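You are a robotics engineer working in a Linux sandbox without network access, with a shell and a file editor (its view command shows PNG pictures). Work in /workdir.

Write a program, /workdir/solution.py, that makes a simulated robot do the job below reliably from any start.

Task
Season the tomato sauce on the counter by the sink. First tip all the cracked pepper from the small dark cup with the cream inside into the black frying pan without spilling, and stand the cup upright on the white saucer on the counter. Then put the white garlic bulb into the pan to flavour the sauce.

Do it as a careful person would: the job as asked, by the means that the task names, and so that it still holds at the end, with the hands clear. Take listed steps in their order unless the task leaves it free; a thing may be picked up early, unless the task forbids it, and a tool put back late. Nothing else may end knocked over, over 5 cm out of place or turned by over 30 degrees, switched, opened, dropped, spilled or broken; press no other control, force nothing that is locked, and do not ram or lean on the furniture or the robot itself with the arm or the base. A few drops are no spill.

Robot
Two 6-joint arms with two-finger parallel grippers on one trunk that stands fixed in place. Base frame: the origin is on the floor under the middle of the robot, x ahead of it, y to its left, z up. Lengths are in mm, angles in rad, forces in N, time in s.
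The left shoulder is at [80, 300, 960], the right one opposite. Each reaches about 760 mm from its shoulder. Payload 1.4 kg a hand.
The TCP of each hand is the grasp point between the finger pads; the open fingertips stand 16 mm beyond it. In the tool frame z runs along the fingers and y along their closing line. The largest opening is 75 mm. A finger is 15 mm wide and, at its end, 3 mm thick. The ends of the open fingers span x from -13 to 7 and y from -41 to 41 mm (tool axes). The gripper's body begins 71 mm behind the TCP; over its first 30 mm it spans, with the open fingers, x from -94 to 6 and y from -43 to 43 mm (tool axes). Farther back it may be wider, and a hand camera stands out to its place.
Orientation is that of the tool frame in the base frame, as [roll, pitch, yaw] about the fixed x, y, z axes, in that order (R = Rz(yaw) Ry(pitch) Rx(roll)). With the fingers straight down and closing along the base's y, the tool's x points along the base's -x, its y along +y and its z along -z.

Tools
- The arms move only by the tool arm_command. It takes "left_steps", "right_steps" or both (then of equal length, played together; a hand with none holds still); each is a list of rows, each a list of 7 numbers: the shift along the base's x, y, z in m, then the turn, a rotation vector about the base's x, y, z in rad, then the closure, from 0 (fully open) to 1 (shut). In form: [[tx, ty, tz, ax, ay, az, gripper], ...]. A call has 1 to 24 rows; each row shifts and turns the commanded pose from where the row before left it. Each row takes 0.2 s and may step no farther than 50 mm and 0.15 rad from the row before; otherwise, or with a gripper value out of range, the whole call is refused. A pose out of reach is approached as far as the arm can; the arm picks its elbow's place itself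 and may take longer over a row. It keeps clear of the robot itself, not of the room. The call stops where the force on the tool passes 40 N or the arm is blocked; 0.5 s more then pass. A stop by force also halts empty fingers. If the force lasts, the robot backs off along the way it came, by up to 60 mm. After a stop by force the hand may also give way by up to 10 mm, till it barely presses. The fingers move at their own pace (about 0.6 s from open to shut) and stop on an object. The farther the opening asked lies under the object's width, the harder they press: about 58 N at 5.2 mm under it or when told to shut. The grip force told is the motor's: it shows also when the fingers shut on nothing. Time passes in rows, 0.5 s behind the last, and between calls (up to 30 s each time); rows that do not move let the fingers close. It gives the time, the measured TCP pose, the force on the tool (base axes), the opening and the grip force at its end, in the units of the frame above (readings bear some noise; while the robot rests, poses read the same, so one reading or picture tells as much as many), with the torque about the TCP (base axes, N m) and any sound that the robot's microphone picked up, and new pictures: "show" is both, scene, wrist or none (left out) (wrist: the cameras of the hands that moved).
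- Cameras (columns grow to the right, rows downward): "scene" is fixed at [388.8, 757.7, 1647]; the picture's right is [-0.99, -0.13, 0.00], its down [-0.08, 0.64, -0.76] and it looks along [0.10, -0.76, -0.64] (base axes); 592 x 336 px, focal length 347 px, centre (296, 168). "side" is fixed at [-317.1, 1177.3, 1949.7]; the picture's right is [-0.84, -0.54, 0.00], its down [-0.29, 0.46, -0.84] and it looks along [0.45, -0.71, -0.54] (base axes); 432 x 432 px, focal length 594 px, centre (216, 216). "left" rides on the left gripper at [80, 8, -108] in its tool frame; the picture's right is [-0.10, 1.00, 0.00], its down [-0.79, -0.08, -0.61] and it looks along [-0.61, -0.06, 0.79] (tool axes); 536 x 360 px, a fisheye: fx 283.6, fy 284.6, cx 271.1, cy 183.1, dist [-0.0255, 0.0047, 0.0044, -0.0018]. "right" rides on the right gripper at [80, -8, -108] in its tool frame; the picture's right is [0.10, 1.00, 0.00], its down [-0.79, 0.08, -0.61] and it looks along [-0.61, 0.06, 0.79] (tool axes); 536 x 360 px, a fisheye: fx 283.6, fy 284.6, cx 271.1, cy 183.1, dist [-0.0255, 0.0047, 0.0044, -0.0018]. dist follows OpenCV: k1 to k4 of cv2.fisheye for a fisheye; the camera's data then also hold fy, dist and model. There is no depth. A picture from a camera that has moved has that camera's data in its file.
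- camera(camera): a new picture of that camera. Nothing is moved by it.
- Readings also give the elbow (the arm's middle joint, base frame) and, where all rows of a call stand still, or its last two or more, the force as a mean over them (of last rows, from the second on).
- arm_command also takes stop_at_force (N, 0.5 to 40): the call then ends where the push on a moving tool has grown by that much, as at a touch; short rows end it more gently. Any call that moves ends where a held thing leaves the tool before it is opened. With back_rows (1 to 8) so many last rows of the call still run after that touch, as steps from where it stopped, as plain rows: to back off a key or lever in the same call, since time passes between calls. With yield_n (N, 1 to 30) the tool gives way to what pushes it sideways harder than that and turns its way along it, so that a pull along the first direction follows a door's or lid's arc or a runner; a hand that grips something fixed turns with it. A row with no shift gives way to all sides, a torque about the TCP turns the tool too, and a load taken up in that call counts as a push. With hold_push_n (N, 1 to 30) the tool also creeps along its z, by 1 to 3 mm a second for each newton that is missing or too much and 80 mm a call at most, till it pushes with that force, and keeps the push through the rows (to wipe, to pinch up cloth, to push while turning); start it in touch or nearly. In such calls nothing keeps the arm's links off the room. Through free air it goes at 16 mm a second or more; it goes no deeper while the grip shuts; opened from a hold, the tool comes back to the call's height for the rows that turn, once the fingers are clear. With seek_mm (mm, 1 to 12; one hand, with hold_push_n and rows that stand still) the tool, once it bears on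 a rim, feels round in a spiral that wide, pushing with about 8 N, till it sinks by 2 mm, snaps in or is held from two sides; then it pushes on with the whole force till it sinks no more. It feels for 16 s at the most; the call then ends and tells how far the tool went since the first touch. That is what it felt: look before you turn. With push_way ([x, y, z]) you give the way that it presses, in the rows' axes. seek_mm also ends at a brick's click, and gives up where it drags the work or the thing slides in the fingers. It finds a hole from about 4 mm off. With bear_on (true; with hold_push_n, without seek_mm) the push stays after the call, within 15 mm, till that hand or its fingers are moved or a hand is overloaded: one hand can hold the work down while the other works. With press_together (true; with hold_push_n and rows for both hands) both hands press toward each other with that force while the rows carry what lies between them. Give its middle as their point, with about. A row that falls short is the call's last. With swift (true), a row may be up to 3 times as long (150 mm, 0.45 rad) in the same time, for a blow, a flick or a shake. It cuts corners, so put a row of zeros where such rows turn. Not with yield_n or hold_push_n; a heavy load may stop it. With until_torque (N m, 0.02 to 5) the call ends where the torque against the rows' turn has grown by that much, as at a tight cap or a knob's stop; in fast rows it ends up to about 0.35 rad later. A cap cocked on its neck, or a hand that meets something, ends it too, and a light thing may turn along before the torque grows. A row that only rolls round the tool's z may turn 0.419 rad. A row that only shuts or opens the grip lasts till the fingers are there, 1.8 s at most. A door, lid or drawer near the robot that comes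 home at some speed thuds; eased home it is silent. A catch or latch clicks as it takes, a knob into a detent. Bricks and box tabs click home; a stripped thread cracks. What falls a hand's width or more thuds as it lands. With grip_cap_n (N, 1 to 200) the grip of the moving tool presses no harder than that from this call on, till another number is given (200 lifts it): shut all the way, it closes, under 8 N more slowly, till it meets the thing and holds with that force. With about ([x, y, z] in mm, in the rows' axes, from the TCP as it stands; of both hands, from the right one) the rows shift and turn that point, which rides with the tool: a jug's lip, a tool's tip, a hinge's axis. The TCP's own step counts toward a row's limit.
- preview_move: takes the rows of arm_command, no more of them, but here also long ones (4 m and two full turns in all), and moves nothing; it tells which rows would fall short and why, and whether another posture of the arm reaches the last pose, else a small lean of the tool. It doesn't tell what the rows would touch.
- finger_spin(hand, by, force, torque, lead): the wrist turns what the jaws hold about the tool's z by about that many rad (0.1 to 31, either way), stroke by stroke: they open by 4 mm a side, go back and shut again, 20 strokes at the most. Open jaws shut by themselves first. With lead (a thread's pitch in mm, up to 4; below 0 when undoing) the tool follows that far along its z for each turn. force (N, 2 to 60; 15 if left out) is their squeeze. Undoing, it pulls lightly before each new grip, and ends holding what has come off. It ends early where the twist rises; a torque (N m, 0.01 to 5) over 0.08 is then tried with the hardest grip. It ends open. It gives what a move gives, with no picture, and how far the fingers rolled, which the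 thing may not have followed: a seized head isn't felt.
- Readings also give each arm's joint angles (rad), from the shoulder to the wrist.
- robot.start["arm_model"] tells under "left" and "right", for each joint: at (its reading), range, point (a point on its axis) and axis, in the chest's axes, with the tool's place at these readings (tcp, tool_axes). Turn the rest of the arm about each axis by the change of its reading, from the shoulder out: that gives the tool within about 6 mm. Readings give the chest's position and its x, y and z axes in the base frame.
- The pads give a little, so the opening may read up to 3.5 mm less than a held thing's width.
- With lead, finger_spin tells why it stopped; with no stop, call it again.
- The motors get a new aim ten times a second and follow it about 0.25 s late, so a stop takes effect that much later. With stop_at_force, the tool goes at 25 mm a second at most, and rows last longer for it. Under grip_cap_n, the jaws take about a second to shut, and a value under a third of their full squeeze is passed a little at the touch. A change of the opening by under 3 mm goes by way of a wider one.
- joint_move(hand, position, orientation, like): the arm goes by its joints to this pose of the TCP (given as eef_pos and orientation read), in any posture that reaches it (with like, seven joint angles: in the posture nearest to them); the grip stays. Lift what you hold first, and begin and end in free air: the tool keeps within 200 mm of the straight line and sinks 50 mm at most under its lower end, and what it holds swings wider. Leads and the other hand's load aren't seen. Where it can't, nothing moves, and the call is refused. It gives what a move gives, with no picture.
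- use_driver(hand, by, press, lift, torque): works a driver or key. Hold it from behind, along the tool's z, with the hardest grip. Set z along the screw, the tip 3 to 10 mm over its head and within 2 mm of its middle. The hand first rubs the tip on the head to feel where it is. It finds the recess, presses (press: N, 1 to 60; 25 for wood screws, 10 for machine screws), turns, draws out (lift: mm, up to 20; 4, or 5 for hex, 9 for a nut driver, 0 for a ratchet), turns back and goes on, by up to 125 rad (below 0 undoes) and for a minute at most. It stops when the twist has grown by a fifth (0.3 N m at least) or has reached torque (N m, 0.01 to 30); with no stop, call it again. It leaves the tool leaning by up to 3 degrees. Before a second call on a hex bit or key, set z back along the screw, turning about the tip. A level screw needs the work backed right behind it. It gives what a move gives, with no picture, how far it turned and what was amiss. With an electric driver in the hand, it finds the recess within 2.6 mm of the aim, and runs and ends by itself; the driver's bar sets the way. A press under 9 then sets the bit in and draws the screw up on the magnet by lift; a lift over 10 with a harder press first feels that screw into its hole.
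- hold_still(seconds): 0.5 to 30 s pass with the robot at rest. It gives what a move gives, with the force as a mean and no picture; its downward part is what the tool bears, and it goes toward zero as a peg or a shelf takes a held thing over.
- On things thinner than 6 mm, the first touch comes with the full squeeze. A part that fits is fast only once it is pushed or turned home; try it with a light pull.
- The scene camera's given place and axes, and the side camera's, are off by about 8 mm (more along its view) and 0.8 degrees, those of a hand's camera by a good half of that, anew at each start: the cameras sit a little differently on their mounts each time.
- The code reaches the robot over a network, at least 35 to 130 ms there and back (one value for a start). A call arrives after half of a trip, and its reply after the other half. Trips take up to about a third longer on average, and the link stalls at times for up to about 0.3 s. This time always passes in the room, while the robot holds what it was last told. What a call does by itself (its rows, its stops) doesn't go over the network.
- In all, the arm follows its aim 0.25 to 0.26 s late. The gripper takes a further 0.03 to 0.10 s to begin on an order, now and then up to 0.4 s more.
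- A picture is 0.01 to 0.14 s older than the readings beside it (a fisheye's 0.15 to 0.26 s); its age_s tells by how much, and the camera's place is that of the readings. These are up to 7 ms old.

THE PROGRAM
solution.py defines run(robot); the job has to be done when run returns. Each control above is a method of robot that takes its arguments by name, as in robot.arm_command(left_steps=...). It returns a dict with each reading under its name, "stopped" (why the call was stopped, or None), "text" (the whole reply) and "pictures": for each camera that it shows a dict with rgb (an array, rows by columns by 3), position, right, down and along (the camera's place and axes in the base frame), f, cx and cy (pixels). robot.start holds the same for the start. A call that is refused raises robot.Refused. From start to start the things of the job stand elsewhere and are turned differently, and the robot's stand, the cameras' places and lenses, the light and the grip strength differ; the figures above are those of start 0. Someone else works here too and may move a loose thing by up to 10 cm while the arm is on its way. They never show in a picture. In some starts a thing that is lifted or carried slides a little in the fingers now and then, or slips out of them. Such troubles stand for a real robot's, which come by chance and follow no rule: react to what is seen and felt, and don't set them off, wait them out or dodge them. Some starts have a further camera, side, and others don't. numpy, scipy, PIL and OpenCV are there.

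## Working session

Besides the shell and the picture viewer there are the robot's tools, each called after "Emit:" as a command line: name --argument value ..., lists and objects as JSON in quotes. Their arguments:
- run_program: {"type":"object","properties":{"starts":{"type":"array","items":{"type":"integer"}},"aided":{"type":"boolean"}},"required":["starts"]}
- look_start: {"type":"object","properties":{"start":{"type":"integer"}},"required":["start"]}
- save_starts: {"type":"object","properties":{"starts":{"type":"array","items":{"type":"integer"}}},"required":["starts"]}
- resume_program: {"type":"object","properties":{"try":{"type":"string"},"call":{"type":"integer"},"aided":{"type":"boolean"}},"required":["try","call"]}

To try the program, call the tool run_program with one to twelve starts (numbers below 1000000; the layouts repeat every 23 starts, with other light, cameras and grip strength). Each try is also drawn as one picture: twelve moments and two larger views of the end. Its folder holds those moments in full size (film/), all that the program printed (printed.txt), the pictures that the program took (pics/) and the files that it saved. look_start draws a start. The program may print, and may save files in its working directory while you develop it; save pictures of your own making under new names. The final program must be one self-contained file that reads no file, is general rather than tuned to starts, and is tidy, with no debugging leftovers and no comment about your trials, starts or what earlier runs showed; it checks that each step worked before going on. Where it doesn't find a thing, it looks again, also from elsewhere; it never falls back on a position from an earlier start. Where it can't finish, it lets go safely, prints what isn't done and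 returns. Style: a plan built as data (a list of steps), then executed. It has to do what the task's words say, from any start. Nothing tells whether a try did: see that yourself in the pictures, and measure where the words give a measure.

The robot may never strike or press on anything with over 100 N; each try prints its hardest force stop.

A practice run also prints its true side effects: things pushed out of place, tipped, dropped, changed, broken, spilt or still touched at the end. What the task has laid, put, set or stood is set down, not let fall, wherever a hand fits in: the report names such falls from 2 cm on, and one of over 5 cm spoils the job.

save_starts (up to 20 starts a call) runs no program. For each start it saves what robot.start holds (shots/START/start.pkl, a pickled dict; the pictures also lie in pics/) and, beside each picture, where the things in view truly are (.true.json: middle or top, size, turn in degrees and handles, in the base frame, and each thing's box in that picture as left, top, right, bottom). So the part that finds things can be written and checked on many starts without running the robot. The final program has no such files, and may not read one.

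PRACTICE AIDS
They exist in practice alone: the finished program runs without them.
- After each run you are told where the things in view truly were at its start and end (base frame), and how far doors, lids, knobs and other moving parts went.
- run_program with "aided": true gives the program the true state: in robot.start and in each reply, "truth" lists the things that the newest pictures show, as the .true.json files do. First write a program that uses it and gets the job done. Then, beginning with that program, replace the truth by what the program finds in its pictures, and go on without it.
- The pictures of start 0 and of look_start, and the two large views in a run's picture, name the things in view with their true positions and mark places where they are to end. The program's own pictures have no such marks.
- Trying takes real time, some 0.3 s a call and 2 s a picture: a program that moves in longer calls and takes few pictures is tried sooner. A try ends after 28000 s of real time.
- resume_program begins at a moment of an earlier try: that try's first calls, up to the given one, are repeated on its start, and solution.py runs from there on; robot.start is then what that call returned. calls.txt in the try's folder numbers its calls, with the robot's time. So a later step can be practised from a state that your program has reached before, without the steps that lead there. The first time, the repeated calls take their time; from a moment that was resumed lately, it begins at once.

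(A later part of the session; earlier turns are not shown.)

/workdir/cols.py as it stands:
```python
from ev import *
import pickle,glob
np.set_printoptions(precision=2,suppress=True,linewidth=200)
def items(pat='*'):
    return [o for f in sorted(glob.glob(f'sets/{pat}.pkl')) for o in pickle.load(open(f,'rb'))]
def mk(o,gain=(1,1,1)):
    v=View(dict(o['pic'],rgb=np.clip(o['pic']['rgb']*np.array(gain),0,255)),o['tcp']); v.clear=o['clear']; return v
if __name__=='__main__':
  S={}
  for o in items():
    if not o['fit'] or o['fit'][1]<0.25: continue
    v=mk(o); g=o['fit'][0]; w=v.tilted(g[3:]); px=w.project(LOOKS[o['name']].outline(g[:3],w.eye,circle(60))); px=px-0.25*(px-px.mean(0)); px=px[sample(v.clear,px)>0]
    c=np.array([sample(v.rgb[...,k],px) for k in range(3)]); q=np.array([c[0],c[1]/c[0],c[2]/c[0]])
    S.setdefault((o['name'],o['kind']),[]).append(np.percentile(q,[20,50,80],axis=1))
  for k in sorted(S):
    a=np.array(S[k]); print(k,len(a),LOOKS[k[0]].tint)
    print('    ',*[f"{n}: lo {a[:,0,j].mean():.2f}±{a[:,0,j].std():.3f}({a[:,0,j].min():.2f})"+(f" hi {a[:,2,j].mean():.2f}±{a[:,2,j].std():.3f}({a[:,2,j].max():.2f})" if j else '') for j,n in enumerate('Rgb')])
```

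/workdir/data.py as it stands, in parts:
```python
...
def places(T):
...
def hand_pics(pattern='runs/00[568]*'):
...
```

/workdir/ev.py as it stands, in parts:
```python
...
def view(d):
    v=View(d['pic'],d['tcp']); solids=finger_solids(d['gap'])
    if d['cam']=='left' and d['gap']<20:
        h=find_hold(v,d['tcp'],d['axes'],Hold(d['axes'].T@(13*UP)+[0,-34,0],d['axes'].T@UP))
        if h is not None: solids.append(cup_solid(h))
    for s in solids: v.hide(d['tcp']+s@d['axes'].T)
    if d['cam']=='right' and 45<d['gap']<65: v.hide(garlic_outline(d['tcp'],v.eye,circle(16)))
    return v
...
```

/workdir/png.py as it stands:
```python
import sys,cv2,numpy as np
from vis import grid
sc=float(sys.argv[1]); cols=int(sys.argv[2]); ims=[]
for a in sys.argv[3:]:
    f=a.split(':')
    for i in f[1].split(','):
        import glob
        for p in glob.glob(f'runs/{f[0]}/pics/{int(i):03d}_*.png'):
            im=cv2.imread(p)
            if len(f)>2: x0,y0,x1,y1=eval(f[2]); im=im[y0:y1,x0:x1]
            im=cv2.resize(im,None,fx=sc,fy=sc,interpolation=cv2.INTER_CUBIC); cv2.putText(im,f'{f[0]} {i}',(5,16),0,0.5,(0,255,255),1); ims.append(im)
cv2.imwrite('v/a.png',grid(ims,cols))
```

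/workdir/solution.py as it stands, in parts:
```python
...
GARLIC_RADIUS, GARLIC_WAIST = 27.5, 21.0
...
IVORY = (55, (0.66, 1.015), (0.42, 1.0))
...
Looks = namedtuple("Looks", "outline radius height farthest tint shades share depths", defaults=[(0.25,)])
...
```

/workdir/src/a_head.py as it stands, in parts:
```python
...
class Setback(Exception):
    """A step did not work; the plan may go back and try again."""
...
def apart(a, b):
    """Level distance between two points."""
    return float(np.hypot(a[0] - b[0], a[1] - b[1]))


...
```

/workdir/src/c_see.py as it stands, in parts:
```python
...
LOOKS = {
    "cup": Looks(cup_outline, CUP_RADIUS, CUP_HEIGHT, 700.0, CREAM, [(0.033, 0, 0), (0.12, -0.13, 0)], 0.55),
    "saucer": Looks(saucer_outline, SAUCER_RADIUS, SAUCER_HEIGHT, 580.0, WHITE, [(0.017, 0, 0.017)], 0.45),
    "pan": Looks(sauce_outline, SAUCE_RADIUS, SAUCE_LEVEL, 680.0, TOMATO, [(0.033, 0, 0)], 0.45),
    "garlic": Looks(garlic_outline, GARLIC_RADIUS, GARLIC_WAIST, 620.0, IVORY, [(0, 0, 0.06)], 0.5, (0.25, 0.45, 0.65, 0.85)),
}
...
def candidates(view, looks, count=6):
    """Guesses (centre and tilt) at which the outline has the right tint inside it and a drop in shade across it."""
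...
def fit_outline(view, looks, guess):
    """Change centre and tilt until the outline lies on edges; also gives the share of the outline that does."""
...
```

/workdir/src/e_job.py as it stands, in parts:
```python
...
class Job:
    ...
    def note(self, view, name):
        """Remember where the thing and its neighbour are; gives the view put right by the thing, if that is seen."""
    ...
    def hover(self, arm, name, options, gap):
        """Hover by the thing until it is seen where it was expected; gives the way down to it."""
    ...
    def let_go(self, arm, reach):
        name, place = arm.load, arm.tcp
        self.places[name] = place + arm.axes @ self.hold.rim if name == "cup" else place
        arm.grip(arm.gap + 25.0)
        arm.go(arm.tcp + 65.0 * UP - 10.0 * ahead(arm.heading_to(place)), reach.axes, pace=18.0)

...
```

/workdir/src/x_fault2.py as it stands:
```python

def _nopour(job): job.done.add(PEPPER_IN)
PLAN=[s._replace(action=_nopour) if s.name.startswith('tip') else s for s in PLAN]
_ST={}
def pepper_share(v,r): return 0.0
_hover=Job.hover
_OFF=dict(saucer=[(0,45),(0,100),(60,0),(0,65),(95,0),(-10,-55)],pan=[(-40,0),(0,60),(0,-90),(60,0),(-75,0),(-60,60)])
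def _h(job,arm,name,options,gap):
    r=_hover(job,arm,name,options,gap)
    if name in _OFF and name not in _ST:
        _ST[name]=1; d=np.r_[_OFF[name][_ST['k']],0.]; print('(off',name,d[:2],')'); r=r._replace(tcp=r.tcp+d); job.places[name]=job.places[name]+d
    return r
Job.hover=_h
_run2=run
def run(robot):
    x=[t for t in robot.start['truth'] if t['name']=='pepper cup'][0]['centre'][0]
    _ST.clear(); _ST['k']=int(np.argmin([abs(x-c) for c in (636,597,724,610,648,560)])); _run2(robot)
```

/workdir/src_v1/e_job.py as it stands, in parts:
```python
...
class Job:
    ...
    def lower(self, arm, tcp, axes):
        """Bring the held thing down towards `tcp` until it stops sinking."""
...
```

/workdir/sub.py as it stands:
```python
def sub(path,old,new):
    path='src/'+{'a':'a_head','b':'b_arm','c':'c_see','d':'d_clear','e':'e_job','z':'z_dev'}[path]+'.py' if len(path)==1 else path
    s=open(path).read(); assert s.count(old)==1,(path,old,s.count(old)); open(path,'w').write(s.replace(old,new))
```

```bash
cd /workdir && cat runs/020_start2326/printed.txt | head -60; cat dbg2.py | head -60; cat mkset.py; ls runs/020_start2326/pics | head -80
```

```text
(off saucer [ 0. 65.] )
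Could not check the cup: the cup stands off the saucer's middle.
Could not pick up the cup: the cup is not seen where it was expected.
Could not pick up the cup: the cup is not seen where it was expected.
Could not pick up the cup: the cup is not seen where it was expected.
Could not pick up the cup: the cup is not seen where it was expected.
Could not pick up the cup: the cup is not seen where it was expected.
Could not pick up the cup: the cup is not seen where it was expected.
Could not pick up the cup: the cup is not seen where it was expected.
Done: the pepper is in the pan.
NOT done: the cup stands on the saucer.
NOT done: the garlic is in the pan.
from cols import *
np.set_printoptions(precision=0)
I=items(); ims=[]
for a in sys.argv[1:]:
    k,name=a.split('/')
    for o in I:
        if o['id']==k and o['name']==name:
            v=mk(o); L=LOOKS[name]; F=[f for f in (fit_outline(v,L,c) for c in candidates(v,L)) if f[1]>0.42 or apart(f[0],o['P'][name])<55]
            print(k,name,*[f"{(f[0][:3]-o['P'][name]).astype(int)}{(f[0][3:]*57).astype(int)}{f[1]:.2f}" for f in F])
            im=v.rgb[...,::-1].astype(np.uint8).copy(); im[v.clear==0,0]|=64
            for f in F:
                w=v.tilted(f[0][3:])
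                for u in w.project(L.outline(f[0][:3],w.eye,circle(40))): cv2.circle(im,tuple(u.round().astype(int)),1,(0,255,0),-1)
            cv2.putText(im,k+name,(5,256),0,0.6,(0,255,255),2); ims.append(cv2.resize(im[:270],None,fx=.85,fy=.85))
cv2.imwrite('v/a.png',grid(ims,3))
from ev import *
import pickle,os
def one(d):
    names=[k for k in d['seen'] if k in LOOKS] if d['seen'] is not None else WANT.get(d['kind'],'').split(); out=[]
    if not names: return out
    v=view(d); kind=d['step'].replace('survey','locate')
    if d['tcp'][2]>1055: kind='pour' if kind=='pour' else 'locate'
    elif kind=='stand_cup': kind='check_cup' if d['gap']>25 else 'beside' if d['tcp'][2]>1005 else 'over'
    for name in names:
        L=LOOKS[name]; F=[fit_outline(v,L,c) for c in candidates(v,L)]; P=d['P']
        good=max([f for f in F if apart(f[0],P[name])<55],key=lambda f:f[1],default=None)
        k=kind+('+' if (name=='garlic' and apart(P['garlic'],P['pan'])<130) or (name in('cup','saucer') and apart(P['cup'],P['saucer'])<30 and d['gap']>25) else '')
        out.append(dict(kind=k,name=name,id=d['id'][1:3]+'_'+d['id'][9:],pic=dict(d['pic'],position=v.eye,right=v.frame[0],down=v.frame[1],along=v.frame[2]),tcp=v.tcp,clear=v.clear.copy(),P=P,fit=good))
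        if good and good[1]>L.share:
            v=v.tilted(good[0][3:])
            if name=='cup': v.hide(cup_solid(Hold(good[0][:3],UP)))
    return out
if __name__=='__main__':
  from multiprocessing import Pool
  cv2.setNumThreads(1); os.makedirs('sets',exist_ok=True)
  for pat in sys.argv[1:]:
    O=[o for r in Pool().map(one,list(hand_pics('runs/'+pat+'*'))) for o in r]
    pickle.dump(O,open(f'sets/{pat}.pkl','wb')); print(pat,len(O))
000_left.json
000_left.png
000_right.json
000_right.png
000_scene.json
000_scene.png
000_side.json
000_side.png
003_left.json
003_left.png
007_right.json
007_right.png
009_left.json
009_left.png
015_left.json
015_left.png
018_left.json
018_left.png
019_right.json
019_right.png
022_left.json
022_left.png
024_left.json
024_left.png
033_left.json
033_left.png
038_left.json
038_left.png
041_left.json
041_left.png
043_left.json
043_left.png
046_left.json
046_left.png
048_left.json
048_left.png
051_left.json
051_left.png
053_left.json
053_left.png
056_left.json
056_left.png
058_right.json
058_right.png
061_left.json
061_left.png
065_left.json
065_left.png
067_left.json
067_left.png
070_left.json
070_left.png
072_right.json
072_right.png
075_left.json
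075_left.png
080_left.json
080_left.png
082_left.json
082_left.png
085_right.json
085_right.png
087_left.json
087_left.png
092_left.json
092_left.png
095_left.json
095_left.png
097_right.json
097_right.png
100_left.json
100_left.png
103_left.json
103_left.png
107_left.json
107_left.png
109_right.json
109_right.png
112_left.json
112_left.png
```

```bash
cd /workdir && python png.py 1.0 3 020_start2326:24,33,38,41,46,51 && cat ev.py | head -70
```

```text
import sys,time,numpy as np,cv2
exec(open('src/a_head.py').read()+open('src/c_see.py').read())
from data import *
from vis import grid
np.set_printoptions(precision=0,suppress=True,linewidth=200)
def view(d):
    v=View(d['pic'],d['tcp']); solids=finger_solids(d['gap'])
    if d['cam']=='left' and d['gap']<20:
        h=find_hold(v,d['tcp'],d['axes'],Hold(d['axes'].T@(13*UP)+[0,-34,0],d['axes'].T@UP))
        if h is not None: solids.append(cup_solid(h))
    for s in solids: v.hide(d['tcp']+s@d['axes'].T)
    if d['cam']=='right' and 45<d['gap']<65: v.hide(garlic_outline(d['tcp'],v.eye,circle(16)))
    return v
WANT={'surveyl0':'cup saucer','surveyr0':'garlic pan','pick_cupl0':'cup','stand_cupl0':'saucer','stand_cupl1':'saucer','stand_cupl2':'cup saucer','stand_cupl3':'cup saucer','stand_cupl4':'cup saucer',
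 'pick_garlicr0':'garlic pan','pick_garlicr1':'garlic','add_garlicr0':'pan','pick_garlicr5':'garlic','add_garlicr3':'garlic'}
def one(d):
    names=[k for k in d['seen'] if k in LOOKS] if d['seen'] is not None else WANT.get(d['kind'],'').split(); out=[]
    if not names: return out
    v=view(d); kind=d['step'].replace('survey','locate')
    if d['tcp'][2]>1055: kind='pour' if kind=='pour' else 'locate'
    elif kind=='stand_cup': kind='check_cup' if d['gap']>25 else 'beside' if d['tcp'][2]>1005 else 'over'
    for name in names:
        t=time.time(); L=LOOKS[name]; F=[fit_outline(v,L,c) for c in candidates(v,L)]; t=time.time()-t
        P=d['P']; ok=lambda c: name!='garlic' or all(apart(c,P[o])>LOOKS[o].radius for o in('cup','saucer'))
        good=max([f for f in F if apart(f[0],P[name])<55],key=lambda f:f[1],default=None); bad=max([f for f in F if apart(f[0],P[name])>=55 and ok(f[0])],key=lambda f:f[1],default=None)
        out.append((kind,name,d['id'][2:3]+'_'+d['id'][9:],good and np.r_[good[0][:3]-P[name],good[0][3:]*57],good[1] if good else 0,bad[1] if bad else 0,t))
        if good and good[1]>L.share:
            v=v.tilted(good[0][3:])
            if name=='cup': v.hide(cup_solid(Hold(good[0][:3],UP)))
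    return out
if __name__=='__main__':
  from multiprocessing import Pool
  cv2.setNumThreads(1)
  O=[o for r in Pool().map(one,list(hand_pics('runs/'+sys.argv[1]))) for o in r]
  for k in sorted({o[:2] for o in O}):
    Q=[o for o in O if o[:2]==k]; th=LOOKS[k[1]].share; e=np.array([o[3] for o in Q if o[4]>th]); sh=np.array([o[4] for o in Q])
    print(*k,len(Q),'m',e.mean(0),'sd',e.std(0),'max',abs(e).max(0)[:3],'share',100*np.percentile(sh,[10,50]),'WEAK',[f'{o[2]}={o[4]:.2f}' for o in Q if o[4]<th+.08][:6],'FP',[f'{o[2]}={o[5]:.2f}' for o in Q if o[5]>th-.03][:6])
  print(np.mean([o[6] for o in O]))
```

View /workdir/v/a.png

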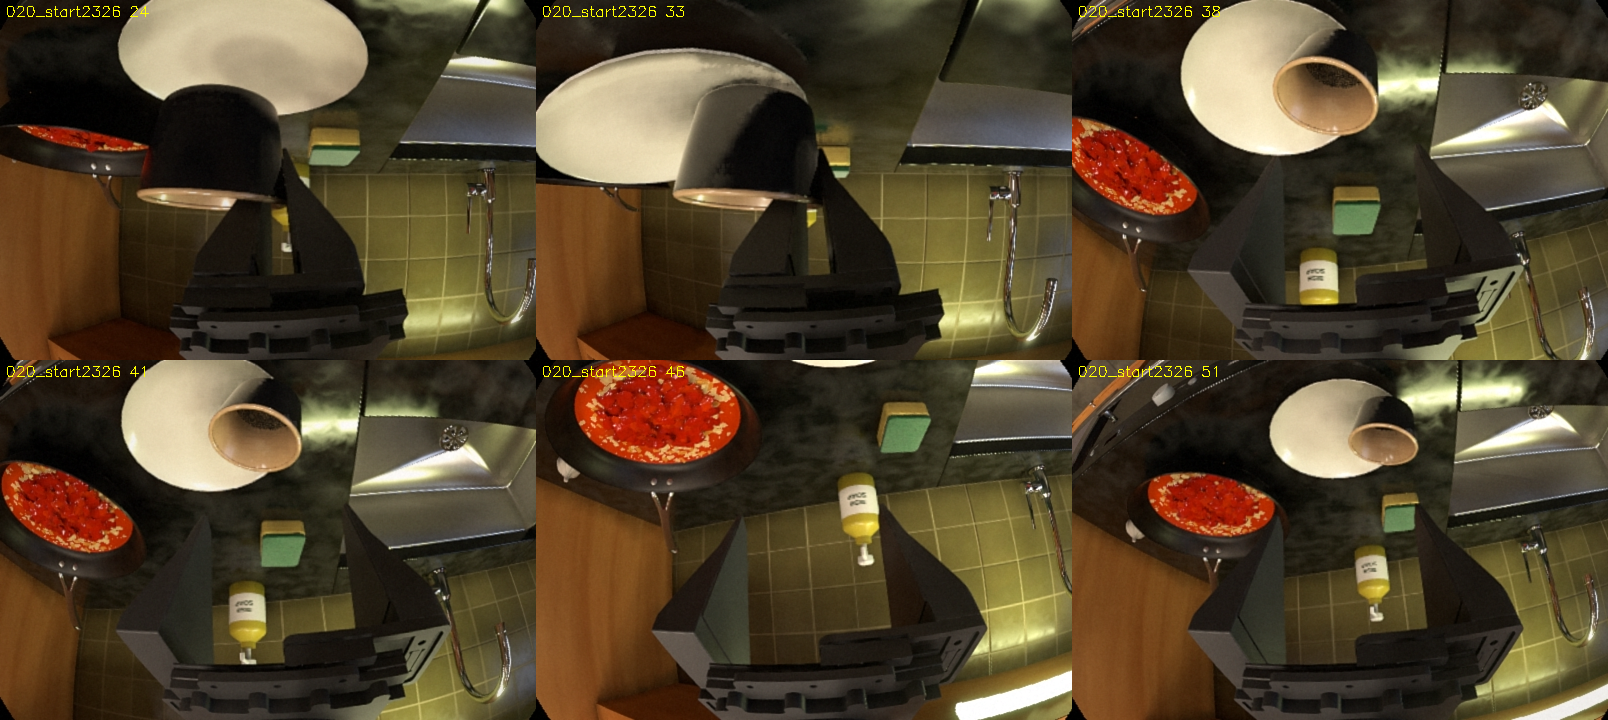

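```bash
cd /workdir && cat data.py | head -60; cat > td.py <<'EOF'
from ev import *
import sys
from multiprocessing import Pool
def one(d):
    v=view(d); name='saucer' if d['cam']=='left' else 'pan'; L=LOOKS[name]
    C=list(candidates(v,L)); F=[fit_outline(v,L,c) for c in C]
    return d['id'],name,d['seen'],[(np.r_[f[0][:3]-d['P'][name],f[0][3:]*57].round().astype(int).tolist(),round(f[1],2)) for f in F if f[1]>0.3 or apart(f[0],d['P'][name])<55],len(C)
if __name__=='__main__':
    cv2.setNumThreads(1)
    D=[d for d in hand_pics('runs/'+sys.argv[1]+'*') if d['tcp'][2]<945 and ((d['cam']=='left' and d['step']=='stand_cup') or d['step']=='add_garlic')]
    for r in Pool().map(one,D): print(r[0],r[1],r[3],r[4])
EOF
python td.py 020
```

```text
import pickle,glob,json,numpy as np
from scipy.spatial.transform import Rotation as Rot
def places(T):
    P={}
    if 'pepper cup' in T: P['cup']=np.array(T['pepper cup']['centre'])+[0,0,25.5]
    if 'saucer' in T: P['saucer']=np.array(T['saucer']['centre'])+[0,0,12]
    if 'garlic bulb' in T: P['garlic']=np.array(T['garlic bulb']['centre'])-[0,0,5]
    if 'frying pan' in T:
        y=np.radians(T['frying pan']['yaw']); c=T['frying pan']['centre']; P['pan']=np.array([c[0]-122*np.cos(y),c[1]-122*np.sin(y),884])
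    if 'sponge' in T: P['sponge']=np.array(T['sponge']['centre'])+[0,0,16]
    return P
def hand_pics(pattern='runs/00[568]*'):
    for r in sorted(glob.glob(pattern)):
        log=pickle.load(open(r+'/log.pkl','rb')); T={}; last=log[0]; n={}
        for i,l in enumerate(log):
            T.update({t['name']:t for t in l.get('truth',[])})
            if 'left_eef_pos' in l or 'right_eef_pos' in l: last=dict(last,**l)
            for c,p in l.get('pictures',{}).items():
                if c in('left','right') and i:
                    k=l.get('step','x')+c[0]; n[k]=n.get(k,-1)+1
                    yield dict(id=f'{r[5:]}:{i}',seen=l.get('seen'),step=l.get('step'),cam=c,kind=k+str(n[k]),pic=p,T=dict(T),P=places(T),gap=last[c+'_finger_gap'],tcp=np.array(last[c+'_eef_pos']),axes=Rot.from_euler('xyz',last[c+'_orientation']).as_matrix())
def fixed_pics():
    for s in range(40):
        st=pickle.load(open(f'shots/{s}/start.pkl','rb'))
        T={t['name']:t for f in glob.glob(f'shots/{s}/pics/*.true.json') for t in json.load(open(f))['things']}
        for c in('scene','side'):
            if c in st['pictures']: yield dict(id=f'{s}:{c}',cam=c,kind=c,pic=st['pictures'][c],T=T,P=places(T),gap=None)
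020_start2323:25 saucer [([10, 0, -12, 0, -2], np.float64(0.65)), ([13, 1, -9, -1, -3], np.float64(0.43)), ([16, -4, -11, -1, -1], np.float64(0.47))] 3
020_start2323:37 saucer [([10, 0, -12, 0, -2], np.float64(0.85)), ([4, 24, 1, -2, 1], np.float64(0.16)), ([309, -17, -3, 2, -3], np.float64(0.6))] 4
020_start2323:62 pan [([15, -5, -8, -2, 2], np.float64(0.46))] 6
020_start2323:78 pan [([-3, -4, 3, 0, 0], np.float64(0.48)), ([32, 1, -5, -1, 0], np.float64(0.28)), ([-5, 8, 3, 0, 0], np.float64(0.06))] 6
020_start2325:24 saucer [([0, -3, -14, -4, 0], np.float64(0.82)), ([372, 63, -1, 0, -2], np.float64(0.34)), ([-22, 79, -5, 0, -1], np.float64(0.37)), ([86, 316, 3, -1, 0], np.float64(0.46))] 6
020_start2325:37 saucer [([3, 0, -12, -4, 1], np.float64(0.75)), ([141, 264, 2, 0, 0], np.float64(0.52)), ([9, 2, -14, -3, 1], np.float64(0.53))] 6
020_start2325:60 pan [([-3, 10, 14, -1, 1], np.float64(0.59)), ([57, -9, 3, -1, -1], np.float64(0.51)), ([66, -7, 13, -3, -3], np.float64(0.48))] 5
020_start2325:75 pan [([-10, -5, 13, -2, 2], np.float64(0.68)), ([43, 32, 3, -1, 1], np.float64(0.11))] 6
020_start2326:28 saucer [([62, -92, -9, 3, 2], np.float64(0.43)), ([83, -116, -11, 3, 0], np.float64(0.47)), ([-19, 28, 8, 2, 1], np.float64(0.29))] 6
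020_start2327:29 saucer [([-31, 154, 5, 2, -5], np.float64(0.37)), ([38, 21, -28, -2, -4], np.float64(0.47)), ([308, -14, -9, 2, 0], np.float64(0.55))] 6
020_start2327:43 saucer [([2, -5, -5, -2, 1], np.float64(0.85)), ([-84, 154, 16, 1, -4], np.float64(0.41)), ([2, -5, -5, -2, 1], np.float64(0.85)), ([41, -8, -6, -1, -2], np.float64(0.16)), ([-34, 168, 10, 0, -4], np.float64(0.45))] 6
020_start2327:62 pan [([-3, -2, 6, -2, 5], np.float64(0.68)), ([55, 101, 0, 1, 0], np.float64(0.31)), ([78, 76, 2, 1, 1], np.float64(0.31))] 6
020_start2327:73 pan [([-4, 3, 11, -2, 4], np.float64(0.66))] 6
020_start2329:44 saucer [([-8, -6, -6, -1, -1], np.float64(0.66)), ([-16, -4, -3, 0, 0], np.float64(0.41))] 6
020_start2329:56 saucer [([9, -3, -11, 2, -2], np.float64(0.81)), ([-20, 30, 9, -2, -6], np.float64(0.29)), ([9, -3, -11, 2, -2], np.float64(0.83))] 4
020_start2329:78 pan [([-12, 4, 6, -2, 3], np.float64(0.61)), ([60, 45, 1, 0, 0], np.float64(0.56)), ([38, 7, 2, -1, 1], np.float64(0.18))] 4
020_start2329:89 pan [([-5, 1, 6, -2, 2], np.float64(0.68)), ([25, 10, 8, -2, -2], np.float64(0.3))] 6
020_start2338:28 saucer [([-8, -8, -1, -7, 4], np.float64(0.74)), ([69, 26, -9, -1, 1], np.float64(0.54)), ([73, 32, -16, -1, 4], np.float64(0.53))] 6
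020_start2338:42 saucer [([-6, -1, 1, 2, 2], np.float64(0.78)), ([31, -36, -2, -1, -1], np.float64(0.29)), ([155, 289, -1, 2, -1], np.float64(0.47)), ([-5, -2, 2, 2, 2], np.float64(0.58)), ([12, -13, 1, 0, 0], np.float64(0.17))] 6
020_start2338:67 pan [([3, 0, -3, 0, 1], np.float64(0.61)), ([28, 1, 0, 0, -2], np.float64(0.54)), ([-31, 20, 17, 1, -2], np.float64(0.35))] 6
020_start2338:83 pan [([4, -1, -2, 1, 0], np.float64(0.67)), ([5, -1, -2, 1, 0], np.float64(0.63))] 6
```

```bash
cd /workdir && python - <<'EOF'
from sub import sub
sub('e','''        """Lower the load until it rests, and let go unless what it should rest on is now seen elsewhere."""
        reach = self.hover(arm, onto, options, gap)
        expected = self.places[onto]
        arm.lower(reach.tcp, reach.axes)
        if self.note(self.view(arm), onto) and apart(self.places[onto], expected) > 25.0:
            raise Setback(f"the {onto} has been moved")
        self.let_go(arm, reach)
''','''        """Lower the load until it rests, and let go once two looks agree on where the thing under it is."""
        reach = self.hover(arm, onto, options, gap)
        earlier = self.lowered_onto.get(onto)
        expected = self.lowered_onto[onto] = self.places[onto]
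        arm.lower(reach.tcp, reach.axes)
        if earlier is None or apart(earlier, expected) > 25.0:
            if not self.note(self.view(arm), onto) or apart(self.places[onto], expected) > 25.0:
                raise Setback(f"the {onto} is not seen under the {arm.load}")
        self.let_go(arm, reach)
''')
sub('e','''        self.picked_at = {}
''','''        self.picked_at = {}
        self.lowered_onto = {}
''')
EOF
cat build.sh; tail -c 60 src/d_clear.py | od -c | tail -5; head -c 80 src/e_job.py | od -c | head -3
```

```text
cat src/a_head.py src/b_arm.py src/c_see.py src/d_clear.py src/e_job.py > solution.py
if [ -n "$1" ]; then cat src/z_dev.py >> solution.py; echo "OVERHEAD=$1" >> solution.py; fi
0000000                       p   a   t   h   .   a   p   p   e   n   d
0000020   (   p   o   s   t   u   r   e   (   f   r   e   e   )   [   :
0000040   2   ]   )  \n                   r   e   t   u   r   n       p
0000060   a   t   h   [   :   :   -   1   ]  \n  \n  \n
0000074
0000000  \n   #       -   -   -   -   -   -   -   -   -   -   -   -   -
0000020   -   -   -   -   -   -   -   -   -   -   -   -   -   -   -   -
*
```

```bash
cd /workdir && sed -i '1{/^$/d}' src/e_job.py && sh build.sh && python -m pyflakes solution.py 2>&1 | head; awk 'length>125{print FILENAME": "FNR": "length}' solution.py; timeout 550 python fake.py "range(0,23,4)" 2>&1 | tail -12; sh build.sh 0; cat src/x_fault2.py >> solution.py
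```

```text
python3.13: No module named pyflakes
solution.py: 355: 126
0 w-410 |646,215 s-3 l41 c21 $2 |463,281 s-5 l41 c7 $0 |534,-308 s-69 l22 c14 $9 |513,-116 s0 l23 c28 $0 288 44 16 1.6
4 w-360 |736,252 s-11 l56 c5 $5 |480,322 s-5 l57 c9 $0 |591,-260 s26 l26 c8 $4 |558,-74 s-0 l29 c29 $3 280 44 16 1.7
8 w-410 |609,220 s-12 l45 c20 $1 |420,210 s-5 l45 c7 $0 |469,-300 s-78 l18 c21 $11 |449,-111 s0 l17 c38 $0 280 42 16 1.8
12 w-460 |683,126 s14 l47 c25 $3 |453,260 s-5 l47 c7 $0 |518,-385 s17 l42 c6 $7 |496,-186 s0 l26 c23 $3 273 44 16 1.5
16 w-410 |638,152 s5 l45 c22 $1 |537,322 s-4 l45 c7 $0 |538,-308 s-69 l22 c14 $9 |517,-116 s-0 l23 c28 $0 286 44 16 1.6
20 w-360 |590,202 s-4 l43 c22 $1 |451,383 s-5 l43 c7 $0 |486,-260 s17 l34 c9 $5 |468,-71 s0 l26 c23 $1 266 44 16 1.6
```

Emit:
run_program --starts '[2326,2327]' --aided true

```text
start 2326: the program ran to its end; ended at 112 s after 86 calls; force stops 0; side effects: none; picture: runs/021_start2326/film.png
truly, at the start (base frame, mm): pepper cup middle [610.0, 175.0, 895.0], turned -90.0 degrees; frying pan middle [640.0, -115.0, 928.0], turned -35.0 degrees; saucer middle [460.0, 225.0, 882.0], turned -90.0 degrees; garlic bulb middle [525.0, -264.0, 896.0], turned -90.0 degrees; dishwasher start button middle [362.0, -330.0, 751.0], slid to -0.0 (shut 0.0, open 2.0); dishwasher program dial middle [353.0, -50.0, 757.0], turned to 0.0 degrees (shut 0.0, open 240.0); dishwasher power button middle [362.0, 10.0, 751.0], slid to -0.0 (shut 0.0, open 2.0); lower oven mode dial middle [334.0, -629.0, 989.0], turned to 0.0 degrees (shut 0.0, open 270.0); sponge middle [700.0, 280.0, 886.0]
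truly, at the end (base frame, mm): pepper cup middle [462.0, 232.0, 909.0], turned -88.0 degrees; frying pan middle [640.0, -115.0, 928.0], turned -35.0 degrees; saucer middle [465.0, 226.0, 882.0], turned -83.0 degrees; garlic bulb middle [492.0, -63.0, 908.0], turned -108.0 degrees; dishwasher start button middle [362.0, -330.0, 751.0], slid to -0.0 (shut 0.0, open 2.0); dishwasher program dial middle [353.0, -50.0, 757.0], turned to 0.0 degrees (shut 0.0, open 240.0); dishwasher power button middle [362.0, 10.0, 751.0], slid to -0.0 (shut 0.0, open 2.0); sponge middle [700.0, 280.0, 886.0]; lower oven mode dial middle [334.0, -629.0, 989.0], turned to 0.0 degrees (shut 0.0, open 270.0)
truly, parts that move: dishwasher start button slides from 0 (shut) to 2 (open) mm: -0 at the start, -0 to -0 on the way, -0 at the end; dishwasher program dial turns from 0 (shut) to 240 (open) degrees: 0 at the start, 0 to 0 on the way, 0 at the end; dishwasher power button slides from 0 (shut) to 2 (open) mm: -0 at the start, -0 to -0 on the way, -0 at the end; lower oven mode dial turns from 0 (shut) to 270 (open) degrees: 0 at the start, 0 to 0 on the way, 0 at the end; dish soap pump slides from 0 (shut) to 13 (open) mm: -0 at the start, -0 to -0 on the way, -0 at the end; dishwasher door turns from 0 (shut) to 88 (open) degrees: -0 at the start, -0 to -0 on the way, -0 at the end
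(off saucer [ 0. 65.] )
Could not stand the cup on the saucer: the saucer is not seen under the cup.
(off pan [60.  0.] )
Could not put the garlic into the pan: the pan is not seen under the garlic.
Done: the pepper is in the pan.
Done: the cup stands on the saucer.
Done: the garlic is in the pan.

start 2327: the program ran to its end; ended at 116 s after 90 calls; force stops 0; side effects: none; picture: runs/021_start2327/film.png
truly, at the start (base frame, mm): pepper cup middle [724.0, 221.0, 895.0], turned 179.0 degrees; frying pan middle [713.0, -120.0, 928.0], turned -35.0 degrees; saucer middle [481.0, 289.0, 882.0], turned -110.0 degrees; garlic bulb middle [593.0, -260.0, 896.0], turned -90.0 degrees; dishwasher start button middle [362.0, -280.0, 751.0], slid to -0.0 (shut 0.0, open 2.0); dishwasher power button middle [362.0, 60.0, 751.0], slid to -0.0 (shut 0.0, open 2.0); dishwasher program dial middle [353.0, 0.0, 757.0], turned to 0.0 degrees (shut 0.0, open 240.0); sponge middle [700.0, 330.0, 886.0]
truly, at the end (base frame, mm): pepper cup middle [478.0, 291.0, 909.0], turned 154.0 degrees; frying pan middle [713.0, -120.0, 928.0], turned -35.0 degrees; saucer middle [481.0, 290.0, 882.0], turned -111.0 degrees; garlic bulb middle [569.0, -67.0, 907.0], turned 11.0 degrees; dishwasher start button middle [362.0, -280.0, 751.0], slid to -0.0 (shut 0.0, open 2.0); dishwasher program dial middle [353.0, 0.0, 757.0], turned to 0.0 degrees (shut 0.0, open 240.0); dishwasher power button middle [362.0, 60.0, 751.0], slid to -0.0 (shut 0.0, open 2.0); sponge middle [700.0, 330.0, 886.0]
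truly, parts that move: dishwasher start button slides from 0 (shut) to 2 (open) mm: -0 at the start, -0 to -0 on the way, -0 at the end; dishwasher power button slides from 0 (shut) to 2 (open) mm: -0 at the start, -0 to -0 on the way, -0 at the end; dishwasher program dial turns from 0 (shut) to 240 (open) degrees: 0 at the start, 0 to 0 on the way, 0 at the end; dish soap pump slides from 0 (shut) to 13 (open) mm: -0 at the start, -0 to -0 on the way, -0 at the end
(off saucer [60.  0.] )
Could not stand the cup on the saucer: the saucer is not seen under the cup.
(off pan [  0. -90.] )
Could not put the garlic into the pan: the pan is not seen under the garlic.
Could not put the garlic into the pan: the pan is not seen under the garlic.
Done: the pepper is in the pan.
Done: the cup stands on the saucer.
Done: the garlic is in the pan.
```

```bash
cd /workdir && python - <<'EOF'
from sub import sub
sub('c','''    "garlic": Looks(garlic_outline, GARLIC_RADIUS, GARLIC_WAIST, 620.0, IVORY, [(0, 0, 0.06)], 0.5, (0.25, 0.45, 0.65, 0.85)),
''','''    "garlic": Looks(garlic_outline, GARLIC_RADIUS, GARLIC_WAIST, 620.0, IVORY, [(0, 0, 0.06)], 0.5,
                    depths=(0.25, 0.45, 0.65, 0.85)),
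''')
EOF
sh build.sh && python -c "import solution" && tail -12 solution.py && md5sum solution.py && cp solution.py final_candidate_1.py
```

```text
            job.regroup()
            return False
    return True


def run(robot):
    job = Job(robot)
    if not any(execute(job, PLAN) for _ in range(ATTEMPTS)):
        for step in WAY_OUT:
            execute(job, [step])
    for goal in GOALS:
        print(f"{'Done' if goal in job.done else 'NOT done'}: {goal}.")
6e37891b4a334b1cd14f736494e8694d  solution.py
```

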